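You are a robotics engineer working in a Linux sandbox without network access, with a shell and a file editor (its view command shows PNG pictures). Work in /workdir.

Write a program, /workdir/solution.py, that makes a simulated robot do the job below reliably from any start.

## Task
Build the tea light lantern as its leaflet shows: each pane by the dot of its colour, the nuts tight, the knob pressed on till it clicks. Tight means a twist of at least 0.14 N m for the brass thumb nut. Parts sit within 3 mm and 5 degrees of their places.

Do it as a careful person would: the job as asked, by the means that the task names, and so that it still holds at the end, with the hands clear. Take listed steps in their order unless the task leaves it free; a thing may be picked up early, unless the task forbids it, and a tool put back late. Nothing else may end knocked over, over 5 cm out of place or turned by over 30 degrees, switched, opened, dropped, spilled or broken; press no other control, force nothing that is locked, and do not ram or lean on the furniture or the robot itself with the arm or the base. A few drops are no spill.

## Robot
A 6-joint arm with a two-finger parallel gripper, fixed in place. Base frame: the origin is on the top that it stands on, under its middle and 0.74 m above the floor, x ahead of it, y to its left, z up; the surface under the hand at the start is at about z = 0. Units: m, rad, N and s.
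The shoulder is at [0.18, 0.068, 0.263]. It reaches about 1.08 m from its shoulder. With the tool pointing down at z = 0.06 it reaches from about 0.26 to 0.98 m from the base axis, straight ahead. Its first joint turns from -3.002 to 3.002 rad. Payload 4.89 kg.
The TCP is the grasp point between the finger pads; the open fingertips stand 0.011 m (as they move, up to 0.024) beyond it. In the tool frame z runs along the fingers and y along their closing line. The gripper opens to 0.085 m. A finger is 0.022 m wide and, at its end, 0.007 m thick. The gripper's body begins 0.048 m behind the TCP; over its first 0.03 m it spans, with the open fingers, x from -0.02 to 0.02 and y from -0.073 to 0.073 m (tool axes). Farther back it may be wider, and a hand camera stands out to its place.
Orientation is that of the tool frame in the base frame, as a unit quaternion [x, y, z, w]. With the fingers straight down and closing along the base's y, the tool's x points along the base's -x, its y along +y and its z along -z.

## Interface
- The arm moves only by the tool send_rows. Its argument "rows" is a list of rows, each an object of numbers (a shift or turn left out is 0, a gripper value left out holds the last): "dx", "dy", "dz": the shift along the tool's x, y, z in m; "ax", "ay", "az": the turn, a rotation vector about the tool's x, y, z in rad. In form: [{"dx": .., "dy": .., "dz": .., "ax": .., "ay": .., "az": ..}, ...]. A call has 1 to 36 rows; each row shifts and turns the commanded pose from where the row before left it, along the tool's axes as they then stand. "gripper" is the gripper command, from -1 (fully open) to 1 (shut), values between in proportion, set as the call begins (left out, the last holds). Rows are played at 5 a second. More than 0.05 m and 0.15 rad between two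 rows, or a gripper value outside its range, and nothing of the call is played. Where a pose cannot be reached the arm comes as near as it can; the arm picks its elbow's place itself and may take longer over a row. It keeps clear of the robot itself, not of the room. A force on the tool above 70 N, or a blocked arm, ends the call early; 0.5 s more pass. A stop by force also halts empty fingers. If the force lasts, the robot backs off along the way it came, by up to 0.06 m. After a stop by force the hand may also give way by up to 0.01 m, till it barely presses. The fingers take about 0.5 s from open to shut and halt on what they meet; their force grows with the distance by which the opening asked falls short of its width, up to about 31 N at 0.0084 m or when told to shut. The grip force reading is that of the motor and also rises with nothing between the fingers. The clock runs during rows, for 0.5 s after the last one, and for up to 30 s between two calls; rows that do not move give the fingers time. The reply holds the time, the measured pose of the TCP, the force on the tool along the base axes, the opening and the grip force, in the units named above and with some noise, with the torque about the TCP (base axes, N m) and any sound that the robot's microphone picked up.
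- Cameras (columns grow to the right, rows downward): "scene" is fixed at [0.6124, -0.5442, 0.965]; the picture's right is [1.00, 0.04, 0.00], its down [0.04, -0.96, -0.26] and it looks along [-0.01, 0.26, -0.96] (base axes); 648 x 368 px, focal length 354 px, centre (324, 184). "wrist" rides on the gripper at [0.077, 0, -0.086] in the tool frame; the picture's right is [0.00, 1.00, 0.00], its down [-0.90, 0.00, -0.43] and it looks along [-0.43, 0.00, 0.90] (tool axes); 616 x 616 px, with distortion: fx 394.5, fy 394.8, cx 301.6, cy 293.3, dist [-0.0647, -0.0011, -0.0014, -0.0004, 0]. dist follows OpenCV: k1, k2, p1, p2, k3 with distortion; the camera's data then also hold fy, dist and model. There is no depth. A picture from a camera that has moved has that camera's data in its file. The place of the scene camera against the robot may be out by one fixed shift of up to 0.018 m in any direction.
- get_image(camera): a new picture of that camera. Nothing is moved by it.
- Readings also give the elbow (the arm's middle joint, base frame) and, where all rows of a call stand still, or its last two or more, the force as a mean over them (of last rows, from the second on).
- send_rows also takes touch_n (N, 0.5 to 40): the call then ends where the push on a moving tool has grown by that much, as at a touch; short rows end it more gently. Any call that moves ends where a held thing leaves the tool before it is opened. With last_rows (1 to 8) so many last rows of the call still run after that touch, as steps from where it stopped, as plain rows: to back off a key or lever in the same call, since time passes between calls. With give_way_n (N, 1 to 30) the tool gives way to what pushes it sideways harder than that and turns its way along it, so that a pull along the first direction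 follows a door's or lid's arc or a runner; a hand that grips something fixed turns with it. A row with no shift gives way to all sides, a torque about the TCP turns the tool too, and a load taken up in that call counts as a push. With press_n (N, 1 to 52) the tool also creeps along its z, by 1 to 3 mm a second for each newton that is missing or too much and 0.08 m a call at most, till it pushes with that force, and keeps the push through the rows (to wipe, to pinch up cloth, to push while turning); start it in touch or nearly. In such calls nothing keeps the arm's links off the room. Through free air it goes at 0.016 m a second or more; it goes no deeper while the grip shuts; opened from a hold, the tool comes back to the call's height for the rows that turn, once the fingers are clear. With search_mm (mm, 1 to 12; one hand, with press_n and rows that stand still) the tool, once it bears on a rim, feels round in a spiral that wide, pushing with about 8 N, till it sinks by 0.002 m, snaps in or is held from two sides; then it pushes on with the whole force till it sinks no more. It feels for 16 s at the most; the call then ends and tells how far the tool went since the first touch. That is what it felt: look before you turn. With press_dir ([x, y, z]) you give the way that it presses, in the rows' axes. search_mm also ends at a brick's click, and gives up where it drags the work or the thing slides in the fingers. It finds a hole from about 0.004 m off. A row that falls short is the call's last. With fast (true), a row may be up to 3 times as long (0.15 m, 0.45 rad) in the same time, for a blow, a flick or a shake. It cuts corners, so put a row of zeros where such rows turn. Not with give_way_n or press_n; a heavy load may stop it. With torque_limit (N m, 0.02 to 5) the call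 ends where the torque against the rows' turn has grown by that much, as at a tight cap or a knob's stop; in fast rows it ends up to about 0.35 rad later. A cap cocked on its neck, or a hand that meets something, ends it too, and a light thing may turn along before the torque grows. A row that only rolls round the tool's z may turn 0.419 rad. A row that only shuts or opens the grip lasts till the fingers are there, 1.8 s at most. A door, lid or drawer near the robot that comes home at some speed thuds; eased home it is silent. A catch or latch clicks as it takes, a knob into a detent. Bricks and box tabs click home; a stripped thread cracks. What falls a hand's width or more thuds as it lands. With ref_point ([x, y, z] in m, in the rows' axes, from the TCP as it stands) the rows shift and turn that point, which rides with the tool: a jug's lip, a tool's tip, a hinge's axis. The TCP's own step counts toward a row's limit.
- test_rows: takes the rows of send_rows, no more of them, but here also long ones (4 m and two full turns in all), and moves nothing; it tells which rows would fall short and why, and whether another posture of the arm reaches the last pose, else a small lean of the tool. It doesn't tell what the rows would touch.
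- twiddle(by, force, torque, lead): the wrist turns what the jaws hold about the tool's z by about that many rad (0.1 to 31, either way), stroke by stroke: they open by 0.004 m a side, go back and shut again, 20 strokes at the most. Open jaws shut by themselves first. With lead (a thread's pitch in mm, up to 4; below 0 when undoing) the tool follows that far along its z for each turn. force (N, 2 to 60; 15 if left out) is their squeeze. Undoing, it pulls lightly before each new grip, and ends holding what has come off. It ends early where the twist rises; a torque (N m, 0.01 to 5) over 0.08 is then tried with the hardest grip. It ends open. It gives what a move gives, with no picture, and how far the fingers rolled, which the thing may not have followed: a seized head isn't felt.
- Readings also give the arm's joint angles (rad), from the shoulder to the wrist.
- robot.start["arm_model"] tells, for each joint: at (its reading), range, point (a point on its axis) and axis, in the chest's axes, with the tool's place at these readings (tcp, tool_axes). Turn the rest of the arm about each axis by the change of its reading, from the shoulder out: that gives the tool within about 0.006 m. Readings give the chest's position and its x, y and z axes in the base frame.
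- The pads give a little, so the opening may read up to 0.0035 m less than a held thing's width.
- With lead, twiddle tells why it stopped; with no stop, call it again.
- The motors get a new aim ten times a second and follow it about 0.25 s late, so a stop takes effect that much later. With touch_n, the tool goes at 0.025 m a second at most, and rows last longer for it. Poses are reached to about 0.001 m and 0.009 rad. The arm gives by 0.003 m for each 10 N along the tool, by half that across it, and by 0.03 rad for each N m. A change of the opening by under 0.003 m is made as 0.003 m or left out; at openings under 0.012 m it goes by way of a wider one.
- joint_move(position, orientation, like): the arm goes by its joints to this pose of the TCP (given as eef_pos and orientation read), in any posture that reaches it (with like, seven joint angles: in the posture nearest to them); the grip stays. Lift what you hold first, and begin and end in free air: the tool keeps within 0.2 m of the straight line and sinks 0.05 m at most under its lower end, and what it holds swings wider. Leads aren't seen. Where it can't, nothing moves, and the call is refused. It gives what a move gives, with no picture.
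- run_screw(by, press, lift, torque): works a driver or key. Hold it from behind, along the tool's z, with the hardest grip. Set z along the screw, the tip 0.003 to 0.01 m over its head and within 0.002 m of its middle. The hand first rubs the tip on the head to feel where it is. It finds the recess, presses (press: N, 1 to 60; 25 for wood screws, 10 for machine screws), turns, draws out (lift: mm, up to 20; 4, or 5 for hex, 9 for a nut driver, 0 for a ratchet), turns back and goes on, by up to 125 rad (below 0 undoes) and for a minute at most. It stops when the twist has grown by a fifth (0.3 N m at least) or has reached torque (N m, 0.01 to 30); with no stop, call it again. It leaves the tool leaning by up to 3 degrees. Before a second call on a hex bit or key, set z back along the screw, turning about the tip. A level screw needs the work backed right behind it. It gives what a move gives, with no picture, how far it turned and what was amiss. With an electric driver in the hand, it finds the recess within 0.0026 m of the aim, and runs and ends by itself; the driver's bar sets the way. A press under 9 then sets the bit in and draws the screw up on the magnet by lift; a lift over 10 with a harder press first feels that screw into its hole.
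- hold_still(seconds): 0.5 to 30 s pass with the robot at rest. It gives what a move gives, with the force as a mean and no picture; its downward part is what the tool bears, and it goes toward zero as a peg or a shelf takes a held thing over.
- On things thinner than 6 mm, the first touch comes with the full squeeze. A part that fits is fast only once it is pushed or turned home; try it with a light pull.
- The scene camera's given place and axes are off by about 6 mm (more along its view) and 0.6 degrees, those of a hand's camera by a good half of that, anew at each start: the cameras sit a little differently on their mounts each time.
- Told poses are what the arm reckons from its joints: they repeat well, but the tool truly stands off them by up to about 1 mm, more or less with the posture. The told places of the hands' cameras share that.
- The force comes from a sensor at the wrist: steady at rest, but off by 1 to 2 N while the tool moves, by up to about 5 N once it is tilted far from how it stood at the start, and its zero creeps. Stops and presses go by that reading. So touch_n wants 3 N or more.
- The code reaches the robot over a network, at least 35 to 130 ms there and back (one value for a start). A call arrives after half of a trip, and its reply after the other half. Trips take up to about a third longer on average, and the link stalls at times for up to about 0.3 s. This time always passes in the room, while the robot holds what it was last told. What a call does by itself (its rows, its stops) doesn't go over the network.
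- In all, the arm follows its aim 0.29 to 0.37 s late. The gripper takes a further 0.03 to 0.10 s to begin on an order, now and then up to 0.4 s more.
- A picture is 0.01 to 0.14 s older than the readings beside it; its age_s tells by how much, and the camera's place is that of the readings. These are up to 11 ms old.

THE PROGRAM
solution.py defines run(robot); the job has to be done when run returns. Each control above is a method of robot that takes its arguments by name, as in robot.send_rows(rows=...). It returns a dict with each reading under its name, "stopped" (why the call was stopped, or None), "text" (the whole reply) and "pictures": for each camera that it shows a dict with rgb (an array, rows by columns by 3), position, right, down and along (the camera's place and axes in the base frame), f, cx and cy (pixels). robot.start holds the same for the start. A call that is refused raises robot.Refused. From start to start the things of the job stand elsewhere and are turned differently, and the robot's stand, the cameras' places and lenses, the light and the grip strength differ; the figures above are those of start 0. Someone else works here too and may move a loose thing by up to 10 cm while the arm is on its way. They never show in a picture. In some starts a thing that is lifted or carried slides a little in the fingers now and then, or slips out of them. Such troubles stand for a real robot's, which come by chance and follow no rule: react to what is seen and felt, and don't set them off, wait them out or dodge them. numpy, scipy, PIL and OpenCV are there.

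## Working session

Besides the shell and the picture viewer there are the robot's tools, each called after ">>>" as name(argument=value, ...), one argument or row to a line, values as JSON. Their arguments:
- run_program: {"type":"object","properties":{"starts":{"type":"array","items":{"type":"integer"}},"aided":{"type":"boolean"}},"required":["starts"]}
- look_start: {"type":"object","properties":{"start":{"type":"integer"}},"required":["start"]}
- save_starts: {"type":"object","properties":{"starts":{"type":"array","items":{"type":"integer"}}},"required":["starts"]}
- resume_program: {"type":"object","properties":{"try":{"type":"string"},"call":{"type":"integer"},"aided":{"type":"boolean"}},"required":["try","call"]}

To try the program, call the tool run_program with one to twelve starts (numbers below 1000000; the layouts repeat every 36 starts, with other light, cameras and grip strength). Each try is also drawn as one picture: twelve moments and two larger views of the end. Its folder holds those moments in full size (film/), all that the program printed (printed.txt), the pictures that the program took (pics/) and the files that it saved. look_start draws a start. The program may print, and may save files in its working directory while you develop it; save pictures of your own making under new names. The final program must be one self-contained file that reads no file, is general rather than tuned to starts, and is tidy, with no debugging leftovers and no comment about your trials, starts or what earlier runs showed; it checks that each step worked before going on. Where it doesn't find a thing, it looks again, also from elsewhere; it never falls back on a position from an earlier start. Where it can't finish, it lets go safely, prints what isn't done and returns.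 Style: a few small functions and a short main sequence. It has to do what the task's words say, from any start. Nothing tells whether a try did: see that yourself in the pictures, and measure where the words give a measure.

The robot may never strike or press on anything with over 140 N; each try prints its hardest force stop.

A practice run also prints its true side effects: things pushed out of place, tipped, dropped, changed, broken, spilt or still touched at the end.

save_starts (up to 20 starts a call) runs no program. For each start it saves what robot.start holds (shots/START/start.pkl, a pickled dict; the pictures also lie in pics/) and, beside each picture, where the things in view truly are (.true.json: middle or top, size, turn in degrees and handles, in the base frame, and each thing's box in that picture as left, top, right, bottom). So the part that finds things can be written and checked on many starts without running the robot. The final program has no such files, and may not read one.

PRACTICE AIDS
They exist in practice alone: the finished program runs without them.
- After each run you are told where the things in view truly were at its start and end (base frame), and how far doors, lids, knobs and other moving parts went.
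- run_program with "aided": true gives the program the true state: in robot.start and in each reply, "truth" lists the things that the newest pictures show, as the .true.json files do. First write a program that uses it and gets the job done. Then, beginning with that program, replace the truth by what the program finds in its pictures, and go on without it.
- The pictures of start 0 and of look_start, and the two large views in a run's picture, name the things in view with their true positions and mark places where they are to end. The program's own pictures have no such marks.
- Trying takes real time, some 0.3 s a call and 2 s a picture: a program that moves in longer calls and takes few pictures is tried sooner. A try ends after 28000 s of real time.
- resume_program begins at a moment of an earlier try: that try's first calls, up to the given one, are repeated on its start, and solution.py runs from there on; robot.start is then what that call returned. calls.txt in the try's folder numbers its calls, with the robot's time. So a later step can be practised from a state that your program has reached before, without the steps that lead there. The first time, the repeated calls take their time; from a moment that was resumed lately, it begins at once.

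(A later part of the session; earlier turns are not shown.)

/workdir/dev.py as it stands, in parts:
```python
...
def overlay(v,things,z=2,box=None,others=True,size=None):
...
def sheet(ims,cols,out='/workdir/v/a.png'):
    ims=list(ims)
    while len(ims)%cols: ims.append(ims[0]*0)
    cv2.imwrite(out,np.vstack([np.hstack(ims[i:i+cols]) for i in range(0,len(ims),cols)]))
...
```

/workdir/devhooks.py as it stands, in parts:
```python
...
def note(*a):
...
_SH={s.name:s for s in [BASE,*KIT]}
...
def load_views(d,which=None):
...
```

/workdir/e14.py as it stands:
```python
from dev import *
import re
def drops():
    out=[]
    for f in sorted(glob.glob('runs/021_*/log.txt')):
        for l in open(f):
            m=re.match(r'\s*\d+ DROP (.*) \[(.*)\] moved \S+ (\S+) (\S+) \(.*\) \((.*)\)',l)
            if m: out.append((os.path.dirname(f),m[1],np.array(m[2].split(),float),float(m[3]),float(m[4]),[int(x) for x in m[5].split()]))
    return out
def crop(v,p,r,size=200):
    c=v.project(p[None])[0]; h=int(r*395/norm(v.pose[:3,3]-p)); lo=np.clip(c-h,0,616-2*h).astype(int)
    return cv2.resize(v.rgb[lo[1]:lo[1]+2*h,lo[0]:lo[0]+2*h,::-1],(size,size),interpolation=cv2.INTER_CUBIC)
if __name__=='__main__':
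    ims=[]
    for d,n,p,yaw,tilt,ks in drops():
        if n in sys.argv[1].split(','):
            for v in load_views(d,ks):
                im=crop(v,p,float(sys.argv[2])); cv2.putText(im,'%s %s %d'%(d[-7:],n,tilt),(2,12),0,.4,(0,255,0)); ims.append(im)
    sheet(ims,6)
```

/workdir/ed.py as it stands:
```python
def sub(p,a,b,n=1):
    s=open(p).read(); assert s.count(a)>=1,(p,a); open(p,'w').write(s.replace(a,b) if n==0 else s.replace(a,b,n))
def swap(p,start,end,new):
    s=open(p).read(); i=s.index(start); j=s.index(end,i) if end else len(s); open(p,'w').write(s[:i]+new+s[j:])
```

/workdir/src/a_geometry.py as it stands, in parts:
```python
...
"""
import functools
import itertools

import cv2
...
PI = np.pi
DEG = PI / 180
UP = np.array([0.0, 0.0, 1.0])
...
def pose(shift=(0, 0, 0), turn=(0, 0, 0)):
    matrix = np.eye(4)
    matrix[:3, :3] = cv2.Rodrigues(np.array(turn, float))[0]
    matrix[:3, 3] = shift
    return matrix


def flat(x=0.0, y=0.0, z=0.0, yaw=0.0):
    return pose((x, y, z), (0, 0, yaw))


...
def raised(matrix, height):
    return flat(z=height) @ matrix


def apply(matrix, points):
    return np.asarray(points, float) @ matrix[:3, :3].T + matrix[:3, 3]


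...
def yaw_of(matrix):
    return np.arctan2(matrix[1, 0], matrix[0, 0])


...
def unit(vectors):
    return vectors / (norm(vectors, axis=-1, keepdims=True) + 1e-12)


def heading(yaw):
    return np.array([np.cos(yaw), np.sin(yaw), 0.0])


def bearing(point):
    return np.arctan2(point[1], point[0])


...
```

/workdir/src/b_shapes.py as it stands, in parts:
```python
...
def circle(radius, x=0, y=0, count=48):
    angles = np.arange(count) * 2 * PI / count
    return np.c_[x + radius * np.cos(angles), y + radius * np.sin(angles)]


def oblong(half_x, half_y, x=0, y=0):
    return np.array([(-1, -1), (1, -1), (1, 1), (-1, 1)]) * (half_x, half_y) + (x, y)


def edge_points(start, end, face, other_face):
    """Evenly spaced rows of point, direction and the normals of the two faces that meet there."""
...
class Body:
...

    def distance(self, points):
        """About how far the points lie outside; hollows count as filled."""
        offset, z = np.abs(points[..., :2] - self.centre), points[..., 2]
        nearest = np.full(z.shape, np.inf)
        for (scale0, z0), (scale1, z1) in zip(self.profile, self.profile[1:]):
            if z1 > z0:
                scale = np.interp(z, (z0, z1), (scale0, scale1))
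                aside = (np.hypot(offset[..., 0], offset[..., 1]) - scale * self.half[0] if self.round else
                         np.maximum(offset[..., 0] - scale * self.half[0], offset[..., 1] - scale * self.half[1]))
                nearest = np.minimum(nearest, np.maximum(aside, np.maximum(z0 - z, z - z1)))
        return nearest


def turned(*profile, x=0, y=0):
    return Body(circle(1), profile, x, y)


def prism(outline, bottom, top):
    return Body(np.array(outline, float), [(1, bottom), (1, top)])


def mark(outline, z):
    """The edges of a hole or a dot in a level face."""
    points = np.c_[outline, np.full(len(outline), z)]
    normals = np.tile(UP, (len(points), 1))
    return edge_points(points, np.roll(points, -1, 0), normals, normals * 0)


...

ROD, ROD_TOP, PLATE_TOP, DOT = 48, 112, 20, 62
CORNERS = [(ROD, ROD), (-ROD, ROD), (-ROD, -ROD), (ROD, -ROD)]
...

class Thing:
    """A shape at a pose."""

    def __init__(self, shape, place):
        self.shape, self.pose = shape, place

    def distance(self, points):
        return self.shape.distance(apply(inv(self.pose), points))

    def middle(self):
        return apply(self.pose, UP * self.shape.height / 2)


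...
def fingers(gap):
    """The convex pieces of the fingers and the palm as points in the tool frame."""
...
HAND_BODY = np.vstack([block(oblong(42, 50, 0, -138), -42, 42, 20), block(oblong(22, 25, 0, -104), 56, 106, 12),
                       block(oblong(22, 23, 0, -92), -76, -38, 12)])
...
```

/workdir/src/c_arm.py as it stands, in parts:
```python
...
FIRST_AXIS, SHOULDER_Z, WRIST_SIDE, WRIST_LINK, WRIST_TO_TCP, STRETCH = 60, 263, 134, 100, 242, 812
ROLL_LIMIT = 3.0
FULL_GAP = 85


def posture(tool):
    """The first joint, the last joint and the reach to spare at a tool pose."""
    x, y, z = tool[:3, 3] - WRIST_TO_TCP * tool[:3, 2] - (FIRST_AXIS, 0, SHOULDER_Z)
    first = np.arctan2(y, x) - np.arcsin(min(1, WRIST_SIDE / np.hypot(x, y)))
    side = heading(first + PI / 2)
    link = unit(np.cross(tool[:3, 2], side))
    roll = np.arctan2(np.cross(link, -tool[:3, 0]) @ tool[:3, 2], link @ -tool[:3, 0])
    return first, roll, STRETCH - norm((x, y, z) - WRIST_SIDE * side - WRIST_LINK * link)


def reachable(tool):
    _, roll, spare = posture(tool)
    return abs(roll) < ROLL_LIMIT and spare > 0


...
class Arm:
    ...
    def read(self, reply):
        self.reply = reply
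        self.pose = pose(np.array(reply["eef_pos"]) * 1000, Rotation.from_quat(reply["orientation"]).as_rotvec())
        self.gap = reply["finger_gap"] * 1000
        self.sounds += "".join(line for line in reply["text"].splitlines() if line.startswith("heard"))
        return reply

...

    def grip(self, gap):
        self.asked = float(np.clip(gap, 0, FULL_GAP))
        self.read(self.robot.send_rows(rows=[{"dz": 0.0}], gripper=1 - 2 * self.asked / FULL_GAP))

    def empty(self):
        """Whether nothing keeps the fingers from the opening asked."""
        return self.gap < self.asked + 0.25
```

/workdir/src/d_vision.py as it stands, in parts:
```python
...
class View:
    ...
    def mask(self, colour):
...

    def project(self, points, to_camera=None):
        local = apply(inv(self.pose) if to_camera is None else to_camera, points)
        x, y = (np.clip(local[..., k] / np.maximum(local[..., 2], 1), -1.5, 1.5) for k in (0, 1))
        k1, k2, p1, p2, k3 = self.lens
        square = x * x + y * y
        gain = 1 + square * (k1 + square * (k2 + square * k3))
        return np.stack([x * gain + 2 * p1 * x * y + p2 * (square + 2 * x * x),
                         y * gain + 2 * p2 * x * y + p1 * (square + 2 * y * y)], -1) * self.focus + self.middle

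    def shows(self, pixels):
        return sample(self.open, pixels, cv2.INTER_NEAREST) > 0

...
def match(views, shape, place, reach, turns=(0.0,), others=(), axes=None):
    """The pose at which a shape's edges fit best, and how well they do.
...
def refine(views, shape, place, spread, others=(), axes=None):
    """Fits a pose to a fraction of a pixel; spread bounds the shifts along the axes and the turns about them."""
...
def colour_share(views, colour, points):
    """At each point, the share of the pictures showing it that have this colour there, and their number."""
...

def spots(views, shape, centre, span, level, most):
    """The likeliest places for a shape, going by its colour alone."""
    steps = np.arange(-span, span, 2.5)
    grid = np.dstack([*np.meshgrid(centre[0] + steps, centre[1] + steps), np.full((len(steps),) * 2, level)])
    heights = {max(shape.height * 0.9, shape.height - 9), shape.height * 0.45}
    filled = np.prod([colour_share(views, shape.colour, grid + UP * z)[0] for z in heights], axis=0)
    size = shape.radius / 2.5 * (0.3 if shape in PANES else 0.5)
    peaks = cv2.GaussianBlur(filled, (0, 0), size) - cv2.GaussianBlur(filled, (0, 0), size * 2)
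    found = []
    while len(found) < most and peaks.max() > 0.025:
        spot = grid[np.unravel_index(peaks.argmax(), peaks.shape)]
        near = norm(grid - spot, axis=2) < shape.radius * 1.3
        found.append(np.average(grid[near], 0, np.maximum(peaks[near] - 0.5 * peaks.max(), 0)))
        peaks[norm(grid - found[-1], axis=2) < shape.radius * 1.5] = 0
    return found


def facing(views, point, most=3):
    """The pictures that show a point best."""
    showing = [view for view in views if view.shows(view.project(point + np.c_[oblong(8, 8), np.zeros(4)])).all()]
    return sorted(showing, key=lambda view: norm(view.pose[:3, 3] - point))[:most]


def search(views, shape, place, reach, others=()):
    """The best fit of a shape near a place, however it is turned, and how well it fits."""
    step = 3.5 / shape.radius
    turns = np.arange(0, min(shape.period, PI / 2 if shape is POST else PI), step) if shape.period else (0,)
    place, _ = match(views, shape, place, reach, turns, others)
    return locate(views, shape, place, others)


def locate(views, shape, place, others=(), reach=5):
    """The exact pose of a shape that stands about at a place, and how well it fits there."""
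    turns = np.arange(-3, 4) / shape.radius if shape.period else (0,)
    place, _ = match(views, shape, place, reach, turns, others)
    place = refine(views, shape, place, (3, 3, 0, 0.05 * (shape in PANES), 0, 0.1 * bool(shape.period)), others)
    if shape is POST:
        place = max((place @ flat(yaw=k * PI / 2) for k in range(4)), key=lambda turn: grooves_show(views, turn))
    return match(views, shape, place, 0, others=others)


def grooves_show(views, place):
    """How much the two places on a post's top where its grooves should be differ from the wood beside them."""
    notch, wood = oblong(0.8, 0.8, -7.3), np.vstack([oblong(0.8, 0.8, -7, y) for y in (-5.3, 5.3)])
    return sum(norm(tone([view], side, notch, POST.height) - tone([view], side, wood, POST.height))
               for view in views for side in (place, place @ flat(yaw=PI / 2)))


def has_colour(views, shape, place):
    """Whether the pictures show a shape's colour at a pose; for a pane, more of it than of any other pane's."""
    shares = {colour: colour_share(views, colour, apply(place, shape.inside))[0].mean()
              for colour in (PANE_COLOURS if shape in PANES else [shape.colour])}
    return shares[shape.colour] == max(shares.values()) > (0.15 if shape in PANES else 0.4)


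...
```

View /workdir/v/a.png

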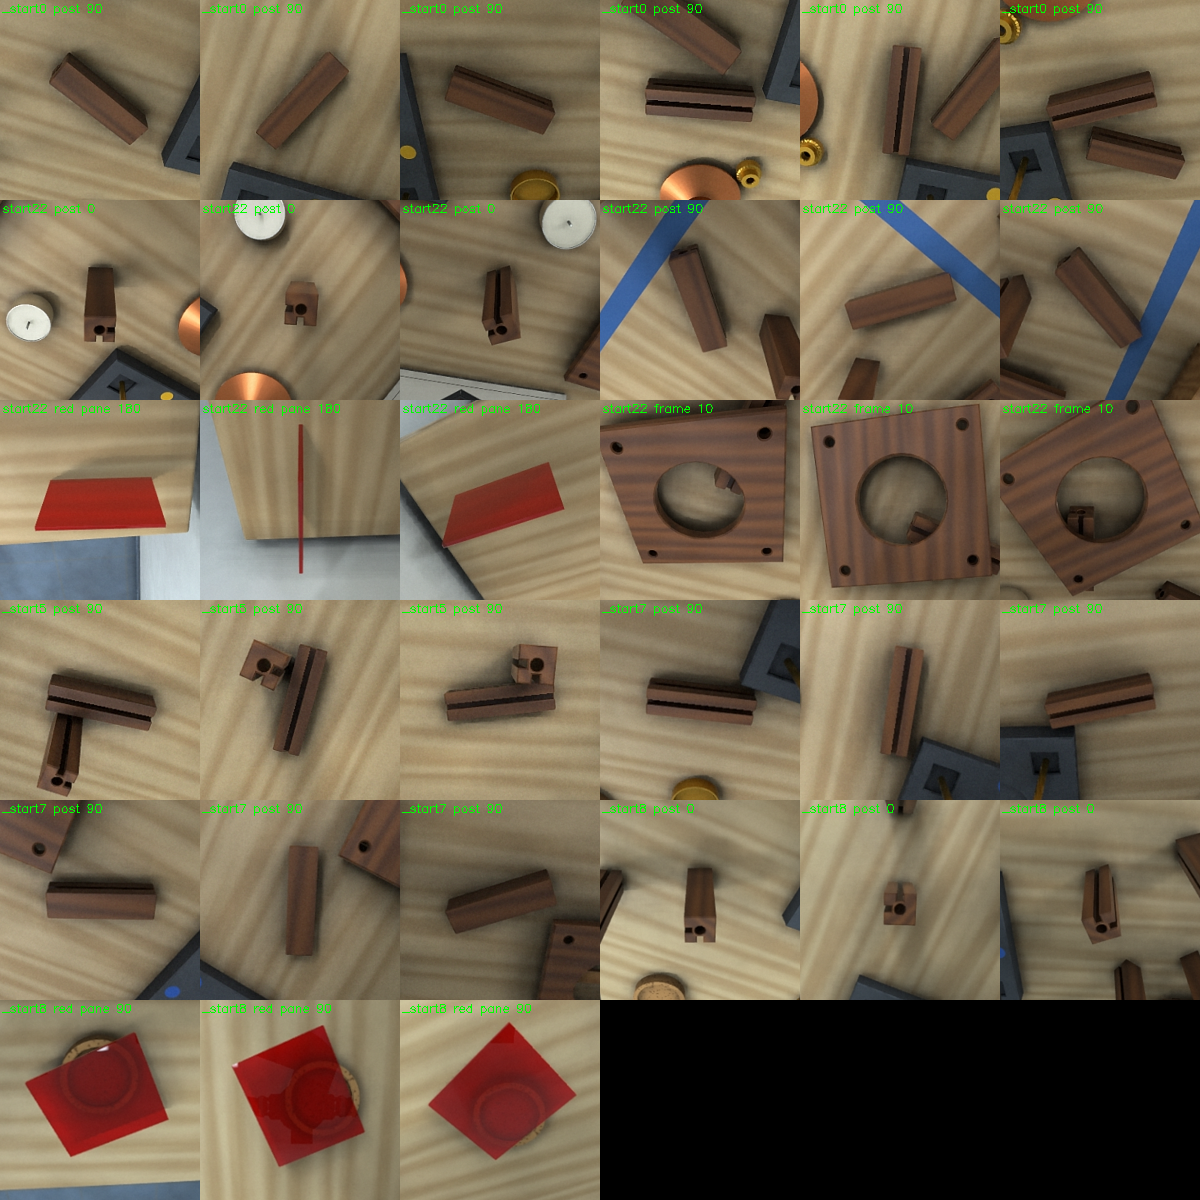

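```bash
cd /workdir && grep -n -E "pane|TROUBLE|truth|lower|squared|miss" runs/020_start33/log.txt | awk -F: '$1>150' | cut -c1-140 | sed -n '18,95p'; grep -h "closed 38" runs/02*/log.txt | cut -c1-50 | tr '\n' ';'; python - <<'E'
import pickle,glob
seen={}
for f in glob.glob('/workdir/runs/021_start22/view*.pkl'):
    tr=pickle.load(open(f,'rb'))['truth']
    for t in (tr['things'] if isinstance(tr,dict) else tr or []): seen[t['name']]=t['size']
print(seen)
E
```

```text
199: 478   lower -12.00 False foot [188.7 88.4 -0.88] [-1.30 0.40 0.10]
200: 486     v76 truth-est (tool axes) [-0.32 1.08 13.0] tilt 0
201: 486   squared up [-2.53 -0.00 0.00] 0.03 1
203: 490     v77 truth-est (tool axes) [-3.28 1.04 18.7] tilt 0
206: 493 TROUBLE the red pane met something over the lantern
207: 496 touch down red pane [447.1 -471.8 0.00]
208: 502   miss [-0.09 -0.67 -0.61] 4
210: 504   lower 6.00 False foot [-74.7 162.4 27.3] [-0.20 0.40 0.50]
211: 510     v78 truth-est (tool axes) [16.6 0.71 -5.83] tilt 90
212: 510   squared up [-10.2 -0.00 0.00] 0.03 1
214: 513     v79 truth-est (tool axes) [5.74 0.37 -6.19] tilt 90
216: 518     v80 truth-est (tool axes) [6.53 0.77 -6.18] tilt 90
218: 520   miss [0.57 0.28 0.13] 0
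219: 522   lower 91 True foot [-48.2 0.70 90.7] [0.10 0.20 -0.10]
220: 527   lower 26.50 True foot [-48.3 1.09 25.8] [0.20 0.20 -0.40]
222: 530   lower 14.50 False foot [-48.2 0.55 20.6] [0.30 -0.20 -0.10]
225: 535 grasp yellow pane [923.3 -520.3 78.3] cost 15.28 rank 0 posture [-0.68 0.05 20.2] lean 30.03 way 3
226: 545   see yellow pane [-1.69 -1.86 -0.01] [-1.36 -0.00 -0.63] 0.62 0.94
229: 569 touch down yellow pane [641.4 -280.5 0.00]
230: 571   miss [-0.38 0.11 0.74] 1
231: 574   lower 6.00 True foot [188.1 88.3 6.50] [-0.90 1.00 -0.90]
233: 577   lower -12.00 False foot [188.4 88.6 -0.87] [-1.00 1.00 0.00]
234: 589     v85 truth-est (tool axes) [-0.49 0.43 -0.46] tilt 0
235: 589   squared up [0.57 0.00 0.00] 0.03 1
237: 594     v86 truth-est (tool axes) [1.15 0.30 0.58] tilt 0
239: 599     v87 truth-est (tool axes) [1.24 0.59 0.27] tilt 0
241: 602   miss [0.10 -0.07 -0.14] 1
242: 605   lower 91 True foot [0.15 -47.9 91.9] [0.10 0.10 -0.30]
243: 610   lower 26.50 True foot [0.02 -48.1 27.0] [0.20 0.50 -0.30]
245: 614   lower 14.50 False foot [0.19 -48.8 20.3] [0.20 0.60 0.50]
248: 619 grasp green pane [1006.5 -423.7 77.2] cost 17.15 rank 0 posture [-0.52 0.17 10.4] lean 42.01 way 3
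249: 629   see green pane [0.00 0.59 -0.00] [0.93 -0.00 0.22] 0.52 0.56
252: 648 touch down green pane [641.3 -280.6 0.00]
253: 654   miss [0.51 -0.23 -0.04] 3
254: 656   lower 6.00 True foot [188.2 89.1 5.37] [-1.90 1.00 -1.20]
256: 659   lower -12.00 False foot [188.2 89.2 -0.87] [-1.30 1.10 -0.40]
257: 668     v92 truth-est (tool axes) [1.14 0.42 0.51] tilt 0
258: 668   squared up [-1.45 0.00 0.00] 0.03 1
260: 673     v93 truth-est (tool axes) [-0.12 0.97 0.63] tilt 0
262: 677     v94 truth-est (tool axes) [-0.01 1.11 0.23] tilt 0
264: 679   miss [0.37 -0.24 -0.44] 0
265: 682   lower 91 True foot [48.2 0.32 91.7] [-0.10 0.10 -0.30]
266: 687   lower 26.50 True foot [48.1 0.13 26.8] [-0.10 0.30 -0.20]
268: 690   lower 14.50 False foot [47.7 0.17 20.3] [-0.20 0.40 0.50]
271: 694 grasp blue pane [951.4 -491.3 78.2] cost 15.86 rank 0 posture [-0.64 0.11 11.0] lean 30.18 way 3
272: 704   see blue pane [-0.22 -10.3 -0.69] [1.21 0.07 -0.59] 0.30 0.78
273: 704 TROUBLE the blue pane has gone from its place
276: 713 spot blue pane [983.2 -496.1] 138 0.51 True
277: 713 grasp blue pane [960.2 -479.6 77.8] cost 15.48 rank 0 posture [-0.61 0.12 21.5] lean 36.10 way 3
278: 721   see blue pane [-1.01 0.68 0.00] [0.76 -0.00 -0.51] 0.44 0.62
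281: 741 touch down blue pane [641.5 -280.3 0.00]
282: 743   miss [-0.05 -0.21 0.14] 1
283: 746   lower 6.00 True foot [188.4 88.3 7.25] [-1.20 0.80 -0.70]
285: 749   lower -12.00 False foot [187.7 89.1 -0.71] [-0.80 0.70 -0.20]
286: 758     v103 truth-est (tool axes) [3.79 0.35 -0.36] tilt 0
287: 758   squared up [-3.19 -0.00 0.00] 0.03 1
289: 763     v104 truth-est (tool axes) [0.73 0.64 0.17] tilt 0
291: 768     v105 truth-est (tool axes) [0.82 -0.26 0.32] tilt 0
293: 770   miss [-0.15 -0.56 0.56] 1
294: 773   lower 91 True foot [0.20 48.2 91.6] [-0.10 0.70 -0.10]
295: 778   lower 26.50 True foot [0.20 48.2 26.7] [0.10 0.90 0.00]
297: 782   lower 14.50 False foot [0.44 48.0 20.3] [0.50 0.70 0.80]
306: 814     v110 truth-est (tool axes) [0.05 0.19 0.31] tilt 0
309: 818     v111 truth-est (tool axes) [0.10 0.67 -0.36] tilt 0
312: 823   miss [0.11 0.36 -1.19] 2
313: 826   lower 108 True foot [-0.20 0.02 107.7] [0.30 0.60 -0.60]
314: 827   lower 101.00 True foot [-0.53 -0.26 102.9] [0.20 0.80 2.50]
316: 831   lower 89.00 False foot [-0.05 -0.10 94.8] [-0.10 0.70 1.40]
325: 862     v116 truth-est (tool axes) [1.23 0.57 -0.15] tilt 0
328: 866     v117 truth-est (tool axes) [0.79 0.63 0.16] tilt 0
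331: 870   miss [0.41 0.54 -1.71] 2
332: 872   lower 112.00 True foot [47.4 47.9 111.0] [0.10 0.80 -0.50]
333: 872   lower 117.00 True foot [47.4 47.9 111.0] [0.10 0.80 -0.50]
335: 875   lower 105.00 False foot [47.8 48.2 109.7] [0.30 0.70 0.40]
349: 949   miss [-0.22 -0.24 -0.65] 0
351: 952   lower 112.00 False foot [-47.5 -48.0 114.0] [-0.40 0.30 0.90]
353: 954   lower 105.00 False foot [-47.4 -48.4 113.1] [0.20 0.60 1.60]
367:1002   miss [-0.53 0.35 0.81] 1
 130   closed 38 36.00 37.90 3.70; 141   closed 38 36.00 42.20 3.10; 165   closed 38 36.00 37.30 3.10; 149   closed 38 36.00 37.60 5.10; 171   closed 38 36.00 37.50 4.20; 135   closed 38 36.00 37.60 2.40; 166   closed 38 36.00 38.00 3.40; 252   closed 38 36.00 37.20 2.40; 188   closed 38 36.00 37.50 4.30; 138   closed 38 36.00 37.60 2.50; 187   closed 38 36.00 37.50 3.30; 132   closed 38 36.00 37.60 3.30; 167   closed 38 36.00 37.70 3.30; 262   closed 38 36.00 37.40 3.70; 285   closed 38 36.00 37.50 4.00; 251   closed 38 36.00 37.60 2.50; 264   closed 38 36.00 37.60 3.60; 254   closed 38 36.00 37.70 4.30;{'slate lantern base': [0.144, 0.144, 0.112], 'cork coaster': [0.056, 0.056, 0.013], 'tea light holder': [0.044, 0.044, 0.013], 'white tea light': [0.038, 0.038, 0.028], 'grooved post': [0.02, 0.02, 0.078], 'red pane': [0.084, 0.003, 0.072], 'yellow pane': [0.084, 0.003, 0.072], 'green pane': [0.084, 0.003, 0.072], 'blue pane': [0.084, 0.003, 0.072], 'top frame': [0.122, 0.122, 0.01], 'copper vent cowl': [0.074, 0.074, 0.05], 'brass thumb nut': [0.022, 0.022, 0.018], 'wooden knob': [0.024, 0.024, 0.026], 'frame rest': [0.09, 0.1, 0.012], 'wick pin': [0.014, 0.014, 0.116], 'lantern leaflet': [0.42, 0.193, 0.265], 'pin rack': [0.05, 0.18, 0.04], 'blue pin guide': [0.038, 0.036, 0.015], 'pane rack': [0.104, 0.15, 0.02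]}
```

```bash
cd /workdir && mkdir -p old/v20 && cp src/* devhooks.py old/v20/ && python - <<'E'
from ed import *
p='src/a_geometry.py'
sub(p,"import functools\nimport itertools\n","import copy\nimport functools\nimport heapq\nimport itertools\n")
open(p,'a').write('''

def best_first(options, judge):
    """Yields the arguments of (cost, arguments) options by rising cost.

    The judge adds to a cost or rules the option out with None; it is asked only as far as that matters.
    """
    queue = sorted((cost, index, False) for index, (cost, _) in enumerate(options))
    while queue:
        cost, index, judged = heapq.heappop(queue)
        if judged:
            note("      option", cost)  # dev
            yield options[index][1]
        elif (extra := judge(*options[index][1])) is not None:
            heapq.heappush(queue, (cost + extra, index, True))
''')
p='src/b_shapes.py'
swap(p,'def mark(outline, z):','    def distance(self, points):\n        return np.min([body','''def mark(outline, z, normal=UP):
    """The edges of a hole or a dot in a level face."""
    points = np.c_[outline, np.full(len(outline), z)]
    normals = np.tile(normal, (len(points), 1))
    return edge_points(points, np.roll(points, -1, 0), normals, normals * 0)


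class Shape:
    """A kind of part, standing on its origin. It looks the same again after a turn by its period.

    Its grip is its width between the pads, the height of the fingertips on it and the least height of their corners.
    """

    def __init__(self, name, colour, bodies, marks=(), period=0.0, grip=None):
        self.name, self.colour, self.bodies, self.period, self.grip = name, colour, bodies, period, grip
        self.part, self.tilt = self, 0
        self.edges = np.vstack([body.edges for body in bodies] + list(marks))
        self.radius = norm(self.edges[:, :2], axis=1).max()
        self.height = bodies[0].profile[:, 1].max()
        self.inside = np.array([(*(bodies[0].half * spot), z * self.height) for z in (0.45, 0.7)
                                for spot in circle(0.6, count=8)])

''')
swap(p,'ROD, ROD_TOP, PLATE_TOP','class Thing:','''class Tipped(Shape):
    """A part that has tipped over towards its x by some degrees. It is gripped at its waist, a height on its axis."""

    def __init__(self, part, tilt, waist, width):
        super().__init__(part.name, part.colour, [prism(oblong(10, 10), 0, POST.height)] if part is POST else part.bodies,
                         period=0 if tilt == 180 else PI if part is POST else 2 * PI)
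        edges = self.edges if part is POST else part.edges
        turn = pose(turn=(0, tilt * DEG, 0)) @ flat(z=-waist)
        self.part, self.tilt, self.waist = part, tilt, waist
        self.rest = raised(turn, -apply(turn, edges[:, :3])[:, 2].min())
        self.edges = (edges.reshape(-1, 3) @ turn[:3, :3].T).reshape(-1, 12) + np.r_[self.rest[:3, 3], np.zeros(9)]
        self.radius, self.height = norm(self.edges[:, :2], axis=1).max(), self.edges[:, 2].max()
        self.inside = apply(self.rest, self.inside)
        self.grip = (width, apply(self.rest, UP * waist)[2] - 4.5, 1.5)

    def distance(self, points):
        return super().distance(apply(inv(self.rest), points))


ROD, ROD_TOP, PLATE_TOP, DOT = 48, 112, 20, 62
CORNERS = [(ROD, ROD), (-ROD, ROD), (-ROD, -ROD), (ROD, -ROD)]
SIDES = [(1, 0), (0, 1), (-1, 0), (0, -1)]
PANE_COLOURS = ("red", "yellow", "green", "blue")

BASE = Shape("base", "slate", period=PI / 2,
             bodies=[prism(oblong(72, 72), 0, PLATE_TOP)]
             + [turned((2.8, PLATE_TOP), (2.8, ROD_TOP - 1), (2, ROD_TOP), x=x, y=y) for x, y in CORNERS],
             marks=[mark(circle(6.5, DOT * x, DOT * y, 16), PLATE_TOP) for x, y in SIDES]
             + [mark(oblong(11.2, 11.2, x, y), PLATE_TOP) for x, y in CORNERS] + [mark(circle(29.2), PLATE_TOP)])
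COASTER = Shape("coaster", "cork", [turned((28, 0), (28, 13), (23, 13), (23, 8))], grip=(56, 6.5, 1.5))
HOLDER = Shape("holder", "brass", [turned((22, 0), (22, 13), (20.5, 13), (20.5, 2))], grip=(44, 6.5, 1.5))
TEA_LIGHT = Shape("tea light", "wax", [turned((19, 0), (19, 18))], grip=(38, 12, 8))
POST = Shape("post", "walnut", period=2 * PI, grip=(20, 50, 46), marks=[mark(circle(3.6, count=16), 78)],
             bodies=[prism([(-10, -10), (-2.25, -10), (-2.25, -4.8), (2.25, -4.8), (2.25, -10), (10, -10), (10, 10),
                            (-10, 10), (-10, 2.25), (-4.8, 2.25), (-4.8, -2.25), (-10, -2.25)], 0, 78)])
PANES = [Shape(colour + " pane", colour, [prism(oblong(42, 1.5), 0, 72)], period=PI, grip=(3, 41, 37))
         for colour in PANE_COLOURS]
PANE_CORNER = Shape("lower corner of a pane, seen edge on", None, PANES[0].bodies)
PANE_CORNER.edges = np.array([(-42.0, 0, 0, 0, 1, 0, -1, 0, 0, 0, 0, -1)])
FRAME = Shape("frame", "walnut", [prism(oblong(61, 61), 0, 10)], period=PI / 2, grip=(30, 1.5, 1.5),
              marks=[mark(circle(32.5), 10)] + [mark(circle(3.9, x, y, 16), 10) for x, y in CORNERS])
NUT = Shape("nut", "brass", [turned((7, 0), (7, 7), (11, 7.7), (11, 16), (8, 18))], grip=(22, 5, 1.5),
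            marks=[mark(circle(3.4, count=16), 0, -UP)])
COWL = Shape("cowl", "copper", [turned((31.3, 0), (31.3, 6.5), (37, 6.5), (37, 7.5), (14, 22), (14, 40), (12.5, 42),
                                       (3, 42), (3, 50))], grip=(28, 24, 22))
KNOB = Shape("knob", "walnut", [turned((8, 0), (8, 9), (10.8, 10.6), (12, 16.5), (11, 22), (7, 25.7))], grip=(24, 8, 3),
             marks=[mark(circle(3.4, count=16), 0, -UP)])
RACK = Shape("a pane's share of the rack", "cork", [prism(oblong(52, 19), 0, 20)])
LYING_POST = Tipped(POST, 90, 39, 20)
FALLEN = [LYING_POST, Tipped(NUT, 70, 12, 22), Tipped(NUT, 180, 3.5, 14),
          Tipped(KNOB, 73, 16.5, 24), Tipped(KNOB, 87, 16.5, 24), Tipped(KNOB, 180, 4.5, 16)]


''')
p='src/c_arm.py'
swap(p,'def posture(tool):','def reachable','''def wrist_axes(tool):
    """The first joint, the middle of the wrist and the directions of the two links that lead up to it."""
    wrist = tool[:3, 3] - WRIST_TO_TCP * tool[:3, 2]
    offset = wrist[:2] - (FIRST_AXIS, 0)
    first = bearing(offset) - np.arcsin(min(1, WRIST_SIDE / norm(offset)))
    side = heading(first + PI / 2)
    return first, wrist, side, unit(np.cross(tool[:3, 2], side))


def posture(tool):
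    """The first joint, the last joint and the reach to spare at a tool pose."""
    first, wrist, side, link = wrist_axes(tool)
    roll = np.arctan2(np.cross(link, -tool[:3, 0]) @ tool[:3, 2], link @ -tool[:3, 0])
    return first, roll, STRETCH - norm(wrist - (FIRST_AXIS, 0, SHOULDER_Z) - WRIST_SIDE * side - WRIST_LINK * link)


def hand_points(tool, gap):
    """Points of the fingers, the hand and the housings of the wrist at a tool pose."""
    _, wrist, side, link = wrist_axes(tool)
    housings = wrist - np.array([(0, 0), (50, 0), (WRIST_LINK, 0), (WRIST_LINK, 65), (WRIST_LINK, 130)]) @ (link, side)
    return np.vstack([apply(tool, np.vstack([*fingers(round(gap)), HAND_BODY])), *(housings[:, None] + HOUSING)])


''')
sub(p,"FULL_GAP = 85\n","FULL_GAP = 85\nHOUSING = 55 * unit(np.array(list(itertools.product((-1, 0, 1), repeat=3))))\n")
swap(p,'    def grip(self, gap):',None,'''    def grip(self, gap):
        """Sets the opening and waits till the fingers are there or press on something."""
        self.asked = float(np.clip(gap, 0, FULL_GAP))
        self.read(self.robot.send_rows(rows=[{"dz": 0.0}], gripper=1 - 2 * self.asked / FULL_GAP))
        if abs(self.gap - self.asked) > 2 and self.reply["grasp_force"] < 10:
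            self.read(self.robot.hold_still(seconds=1.0))

    def empty(self):
        """Whether nothing keeps the fingers from the opening asked."""
        return self.gap < self.asked + (0.25 if self.reply["grasp_force"] > 0.8 else 1.2)
''')
p='src/d_vision.py'
sub(p,'''    def project(self, points, to_camera=None):''','''    def table_only(self):
        """A light copy that keeps no more than where the bare table shows."""
        light = copy.copy(self)
        light.masks, light.image, light.tones, light.grain = {"table": self.mask("table")}, None, None, None
        return light

    def project(self, points, to_camera=None):''')
swap(p,'def spots(views','def facing','''def spots(views, shape, centre, span, level):
    """Yields the likeliest places for a shape, going by its colour alone."""
    steps = np.arange(-span, span, 2.5)
    grid = np.dstack([*np.meshgrid(centre[0] + steps, centre[1] + steps), np.full((len(steps),) * 2, level)])
    heights = {max(shape.height * 0.9, shape.height - 9), shape.height * 0.45}
    filled = np.prod([colour_share(views, shape.colour, grid + UP * z)[0] for z in heights], axis=0)
    size = shape.radius / 2.5 * (0.3 if shape in (*PANES, LYING_POST) else 0.5)
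    peaks = cv2.GaussianBlur(filled, (0, 0), size) - cv2.GaussianBlur(filled, (0, 0), size * 2)
    while peaks.max() > 0.025:
        peak = grid[np.unravel_index(peaks.argmax(), peaks.shape)]
        near = norm(grid - peak, axis=2) < shape.radius * 1.3
        spot = np.average(grid[near], 0, np.maximum(peaks[near] - 0.5 * peaks.max(), 0))
        peaks[norm(grid - spot, axis=2) < shape.radius * 1.5] = 0
        yield spot


''')
swap(p,'def search(views','def grooves_show','''def search(views, shape, place, reach, others=()):
    """The best fit of a shape near a place, however it is turned, and how well it fits."""
    turns = np.arange(0, PI / 2 if shape is POST else shape.period, 3.5 / shape.radius) if shape.period else (0,)
    place, _ = match(views, shape, place, reach, turns, others)
    return locate(views, shape, place, others)


def locate(views, shape, place, others=(), reach=5):
    """The exact pose of a shape that stands about at a place, and how well it fits there. A pane leans in its slot."""
    turns = np.arange(-3, 4) / shape.radius if shape.period else (0,)
    trials = [place]
    if shape in PANES:
        slot = flat(*apply(place, 7 * UP), yaw_of(place))
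        trials = [slot @ pose(turn=(lean * DEG, 0, 0)) @ flat(z=-7) for lean in (-6, -3, 0, 3, 6)]
    place, _ = max((match(views, shape, trial, reach, turns, others) for trial in trials), key=lambda fit: fit[1])
    place = refine(views, shape, place, (3, 3, 0, 0.03 * (shape in PANES), 0, 0.1 * bool(shape.period)), others)
    if shape is POST:
        place = max((place @ flat(yaw=k * PI / 2) for k in range(4)), key=lambda turn: grooves_show(views, turn))
    return match(views, shape, place, 0, others=others)


''')
E
cat > e15.py <<'E'
from e14 import *
import dev
dev.note=lambda *a:None
ims=[]
for d,n,p,yaw,tilt,ks in drops():
    if n not in sys.argv[1].split(','): continue
    part=dev._SH[n]; views=load_views(d,ks); others=[views[0].lantern]+[t for t in views[0].things if t.shape.name!='junk']
    res=[];t0=time.time()
    for shape in [part]+[s for s in FALLEN if s.part is part]:
        for level in (0,6,12,20):
            for spot in itertools.islice((s for s in spots(views,shape,p,90,level) if all(o.distance(s+UP*shape.height/2)>0 for o in others)),2):
                place,score=search(views,shape,flat(*spot),max(10,shape.radius/2),others)
                if has_colour(views,shape,place): res.append((score,shape.tilt,level,norm((place@(shape.rest if shape.tilt else np.eye(4))@flat(z=part.height/2))[:3,3]-p),shape,place))
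    res.sort(key=lambda r:-r[0])
    print(d[-7:],n,tilt,' | '.join('%.2f t%d l%d e%.1f'%r[:4] for r in res[:5]),'%.0fs'%(time.time()-t0),flush=True)
    if res: ims.append(overlay(views[0],[Thing(*res[0][4:])],box=Thing(*res[0][4:]),size=200))
sheet(ims,6)
E
python e15.py nut,post,frame
```

```text
_start0 nut 0.0 0.68 t0 l0 e0.1 | 0.51 t180 l6 e6.0 | 0.50 t0 l6 e114.2 | 0.42 t180 l0 e1.0 | 0.41 t70 l6 e120.0 3s
_start0 post 90.0 0.76 t90 l0 e0.0 | 0.49 t90 l6 e6.4 | 0.41 t90 l12 e12.6 | 0.33 t90 l20 e20.0 | 0.09 t0 l20 e119.3 4s
_start0 nut 180.0 0.70 t180 l0 e0.4 | 0.47 t0 l0 e2.6 | 0.45 t180 l6 e6.1 | 0.40 t0 l6 e6.2 | 0.31 t180 l12 e12.1 3s
_start0 post 90.0 0.78 t90 l0 e0.5 | 0.72 t90 l0 e55.1 | 0.46 t90 l6 e56.0 | 0.44 t90 l6 e7.0 | 0.39 t90 l20 e20.0 6s
start22 nut 69.0 0.57 t70 l0 e1.2 | 0.38 t0 l0 e3.0 | 0.33 t180 l0 e1.2 | 0.30 t70 l20 e20.9 | 0.28 t0 l6 e7.1 2s
start22 post 0.0 0.71 t0 l0 e0.7 | 0.38 t0 l6 e6.0 | 0.30 t90 l20 e101.3 | 0.26 t0 l12 e12.0 | 0.17 t0 l20 e20.0 7s
start22 nut 71.0 0.51 t70 l0 e25.9 | 0.50 t70 l0 e0.8 | 0.37 t0 l0 e4.4 | 0.35 t0 l0 e24.5 | 0.33 t180 l0 e1.6 3s
start22 post 90.0 0.72 t90 l0 e0.3 | 0.51 t90 l6 e6.8 | 0.48 t90 l0 e107.3 | 0.40 t90 l12 e12.6 | 0.35 t90 l12 e102.0 5s
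start22 nut 0.0 0.66 t0 l0 e0.4 | 0.51 t180 l6 e6.0 | 0.43 t180 l0 e0.6 | 0.42 t0 l6 e6.1 | 0.32 t0 l0 e115.7 3s
start22 frame 10.0 0.45 t0 l12 e2.5 | 0.43 t0 l20 e6.1 | 0.18 t0 l0 e18.7 | 0.15 t0 l6 e36.1 2s
_start5 nut 0.0 0.67 t0 l0 e1.2 | 0.52 t180 l6 e6.1 | 0.43 t0 l6 e6.7 | 0.43 t180 l0 e1.9 | 0.32 t70 l6 e7.8 2s
_start5 post 90.0 0.68 t90 l0 e1.4 | 0.47 t90 l6 e6.2 | 0.42 t90 l12 e12.8 | 0.34 t90 l20 e20.1 | 0.26 t90 l6 e23.0 5s
_start7 nut 69.0 0.59 t70 l0 e1.3 | 0.40 t0 l0 e1.1 | 0.35 t180 l0 e1.1 | 0.34 t180 l6 e5.0 | 0.32 t70 l6 e7.7 3s
_start7 post 90.0 0.76 t90 l0 e0.3 | 0.45 t90 l6 e6.7 | 0.44 t90 l12 e13.3 | 0.43 t90 l20 e20.0 | -0.04 t0 l0 e35.0 5s
_start7 nut 0.0 0.68 t0 l0 e0.4 | 0.51 t180 l6 e6.0 | 0.48 t0 l6 e6.4 | 0.43 t180 l0 e1.0 | 0.31 t70 l6 e7.8 1s
_start7 post 90.0 0.81 t90 l0 e0.5 | 0.46 t90 l6 e6.8 | 0.36 t90 l12 e13.3 | 0.32 t90 l20 e20.0 | 0.26 t90 l0 e77.2 5s
_start8 post 0.0 0.71 t0 l0 e0.5 | 0.38 t0 l6 e6.0 | 0.31 t0 l12 e12.1 | 0.27 t0 l20 e20.2 | 0.25 t0 l20 e100.5 4s
_start8 nut 180.0 0.69 t180 l0 e1.0 | 0.67 t180 l0 e87.5 | 0.56 t0 l0 e85.1 | 0.49 t0 l0 e2.2 | 0.49 t180 l6 e6.2 3s
_start8 nut 71.0 0.71 t180 l0 e86.0 | 0.52 t0 l0 e84.5 | 0.50 t180 l6 e85.4 | 0.49 t70 l0 e0.9 | 0.43 t0 l0 e1.1 3s
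```

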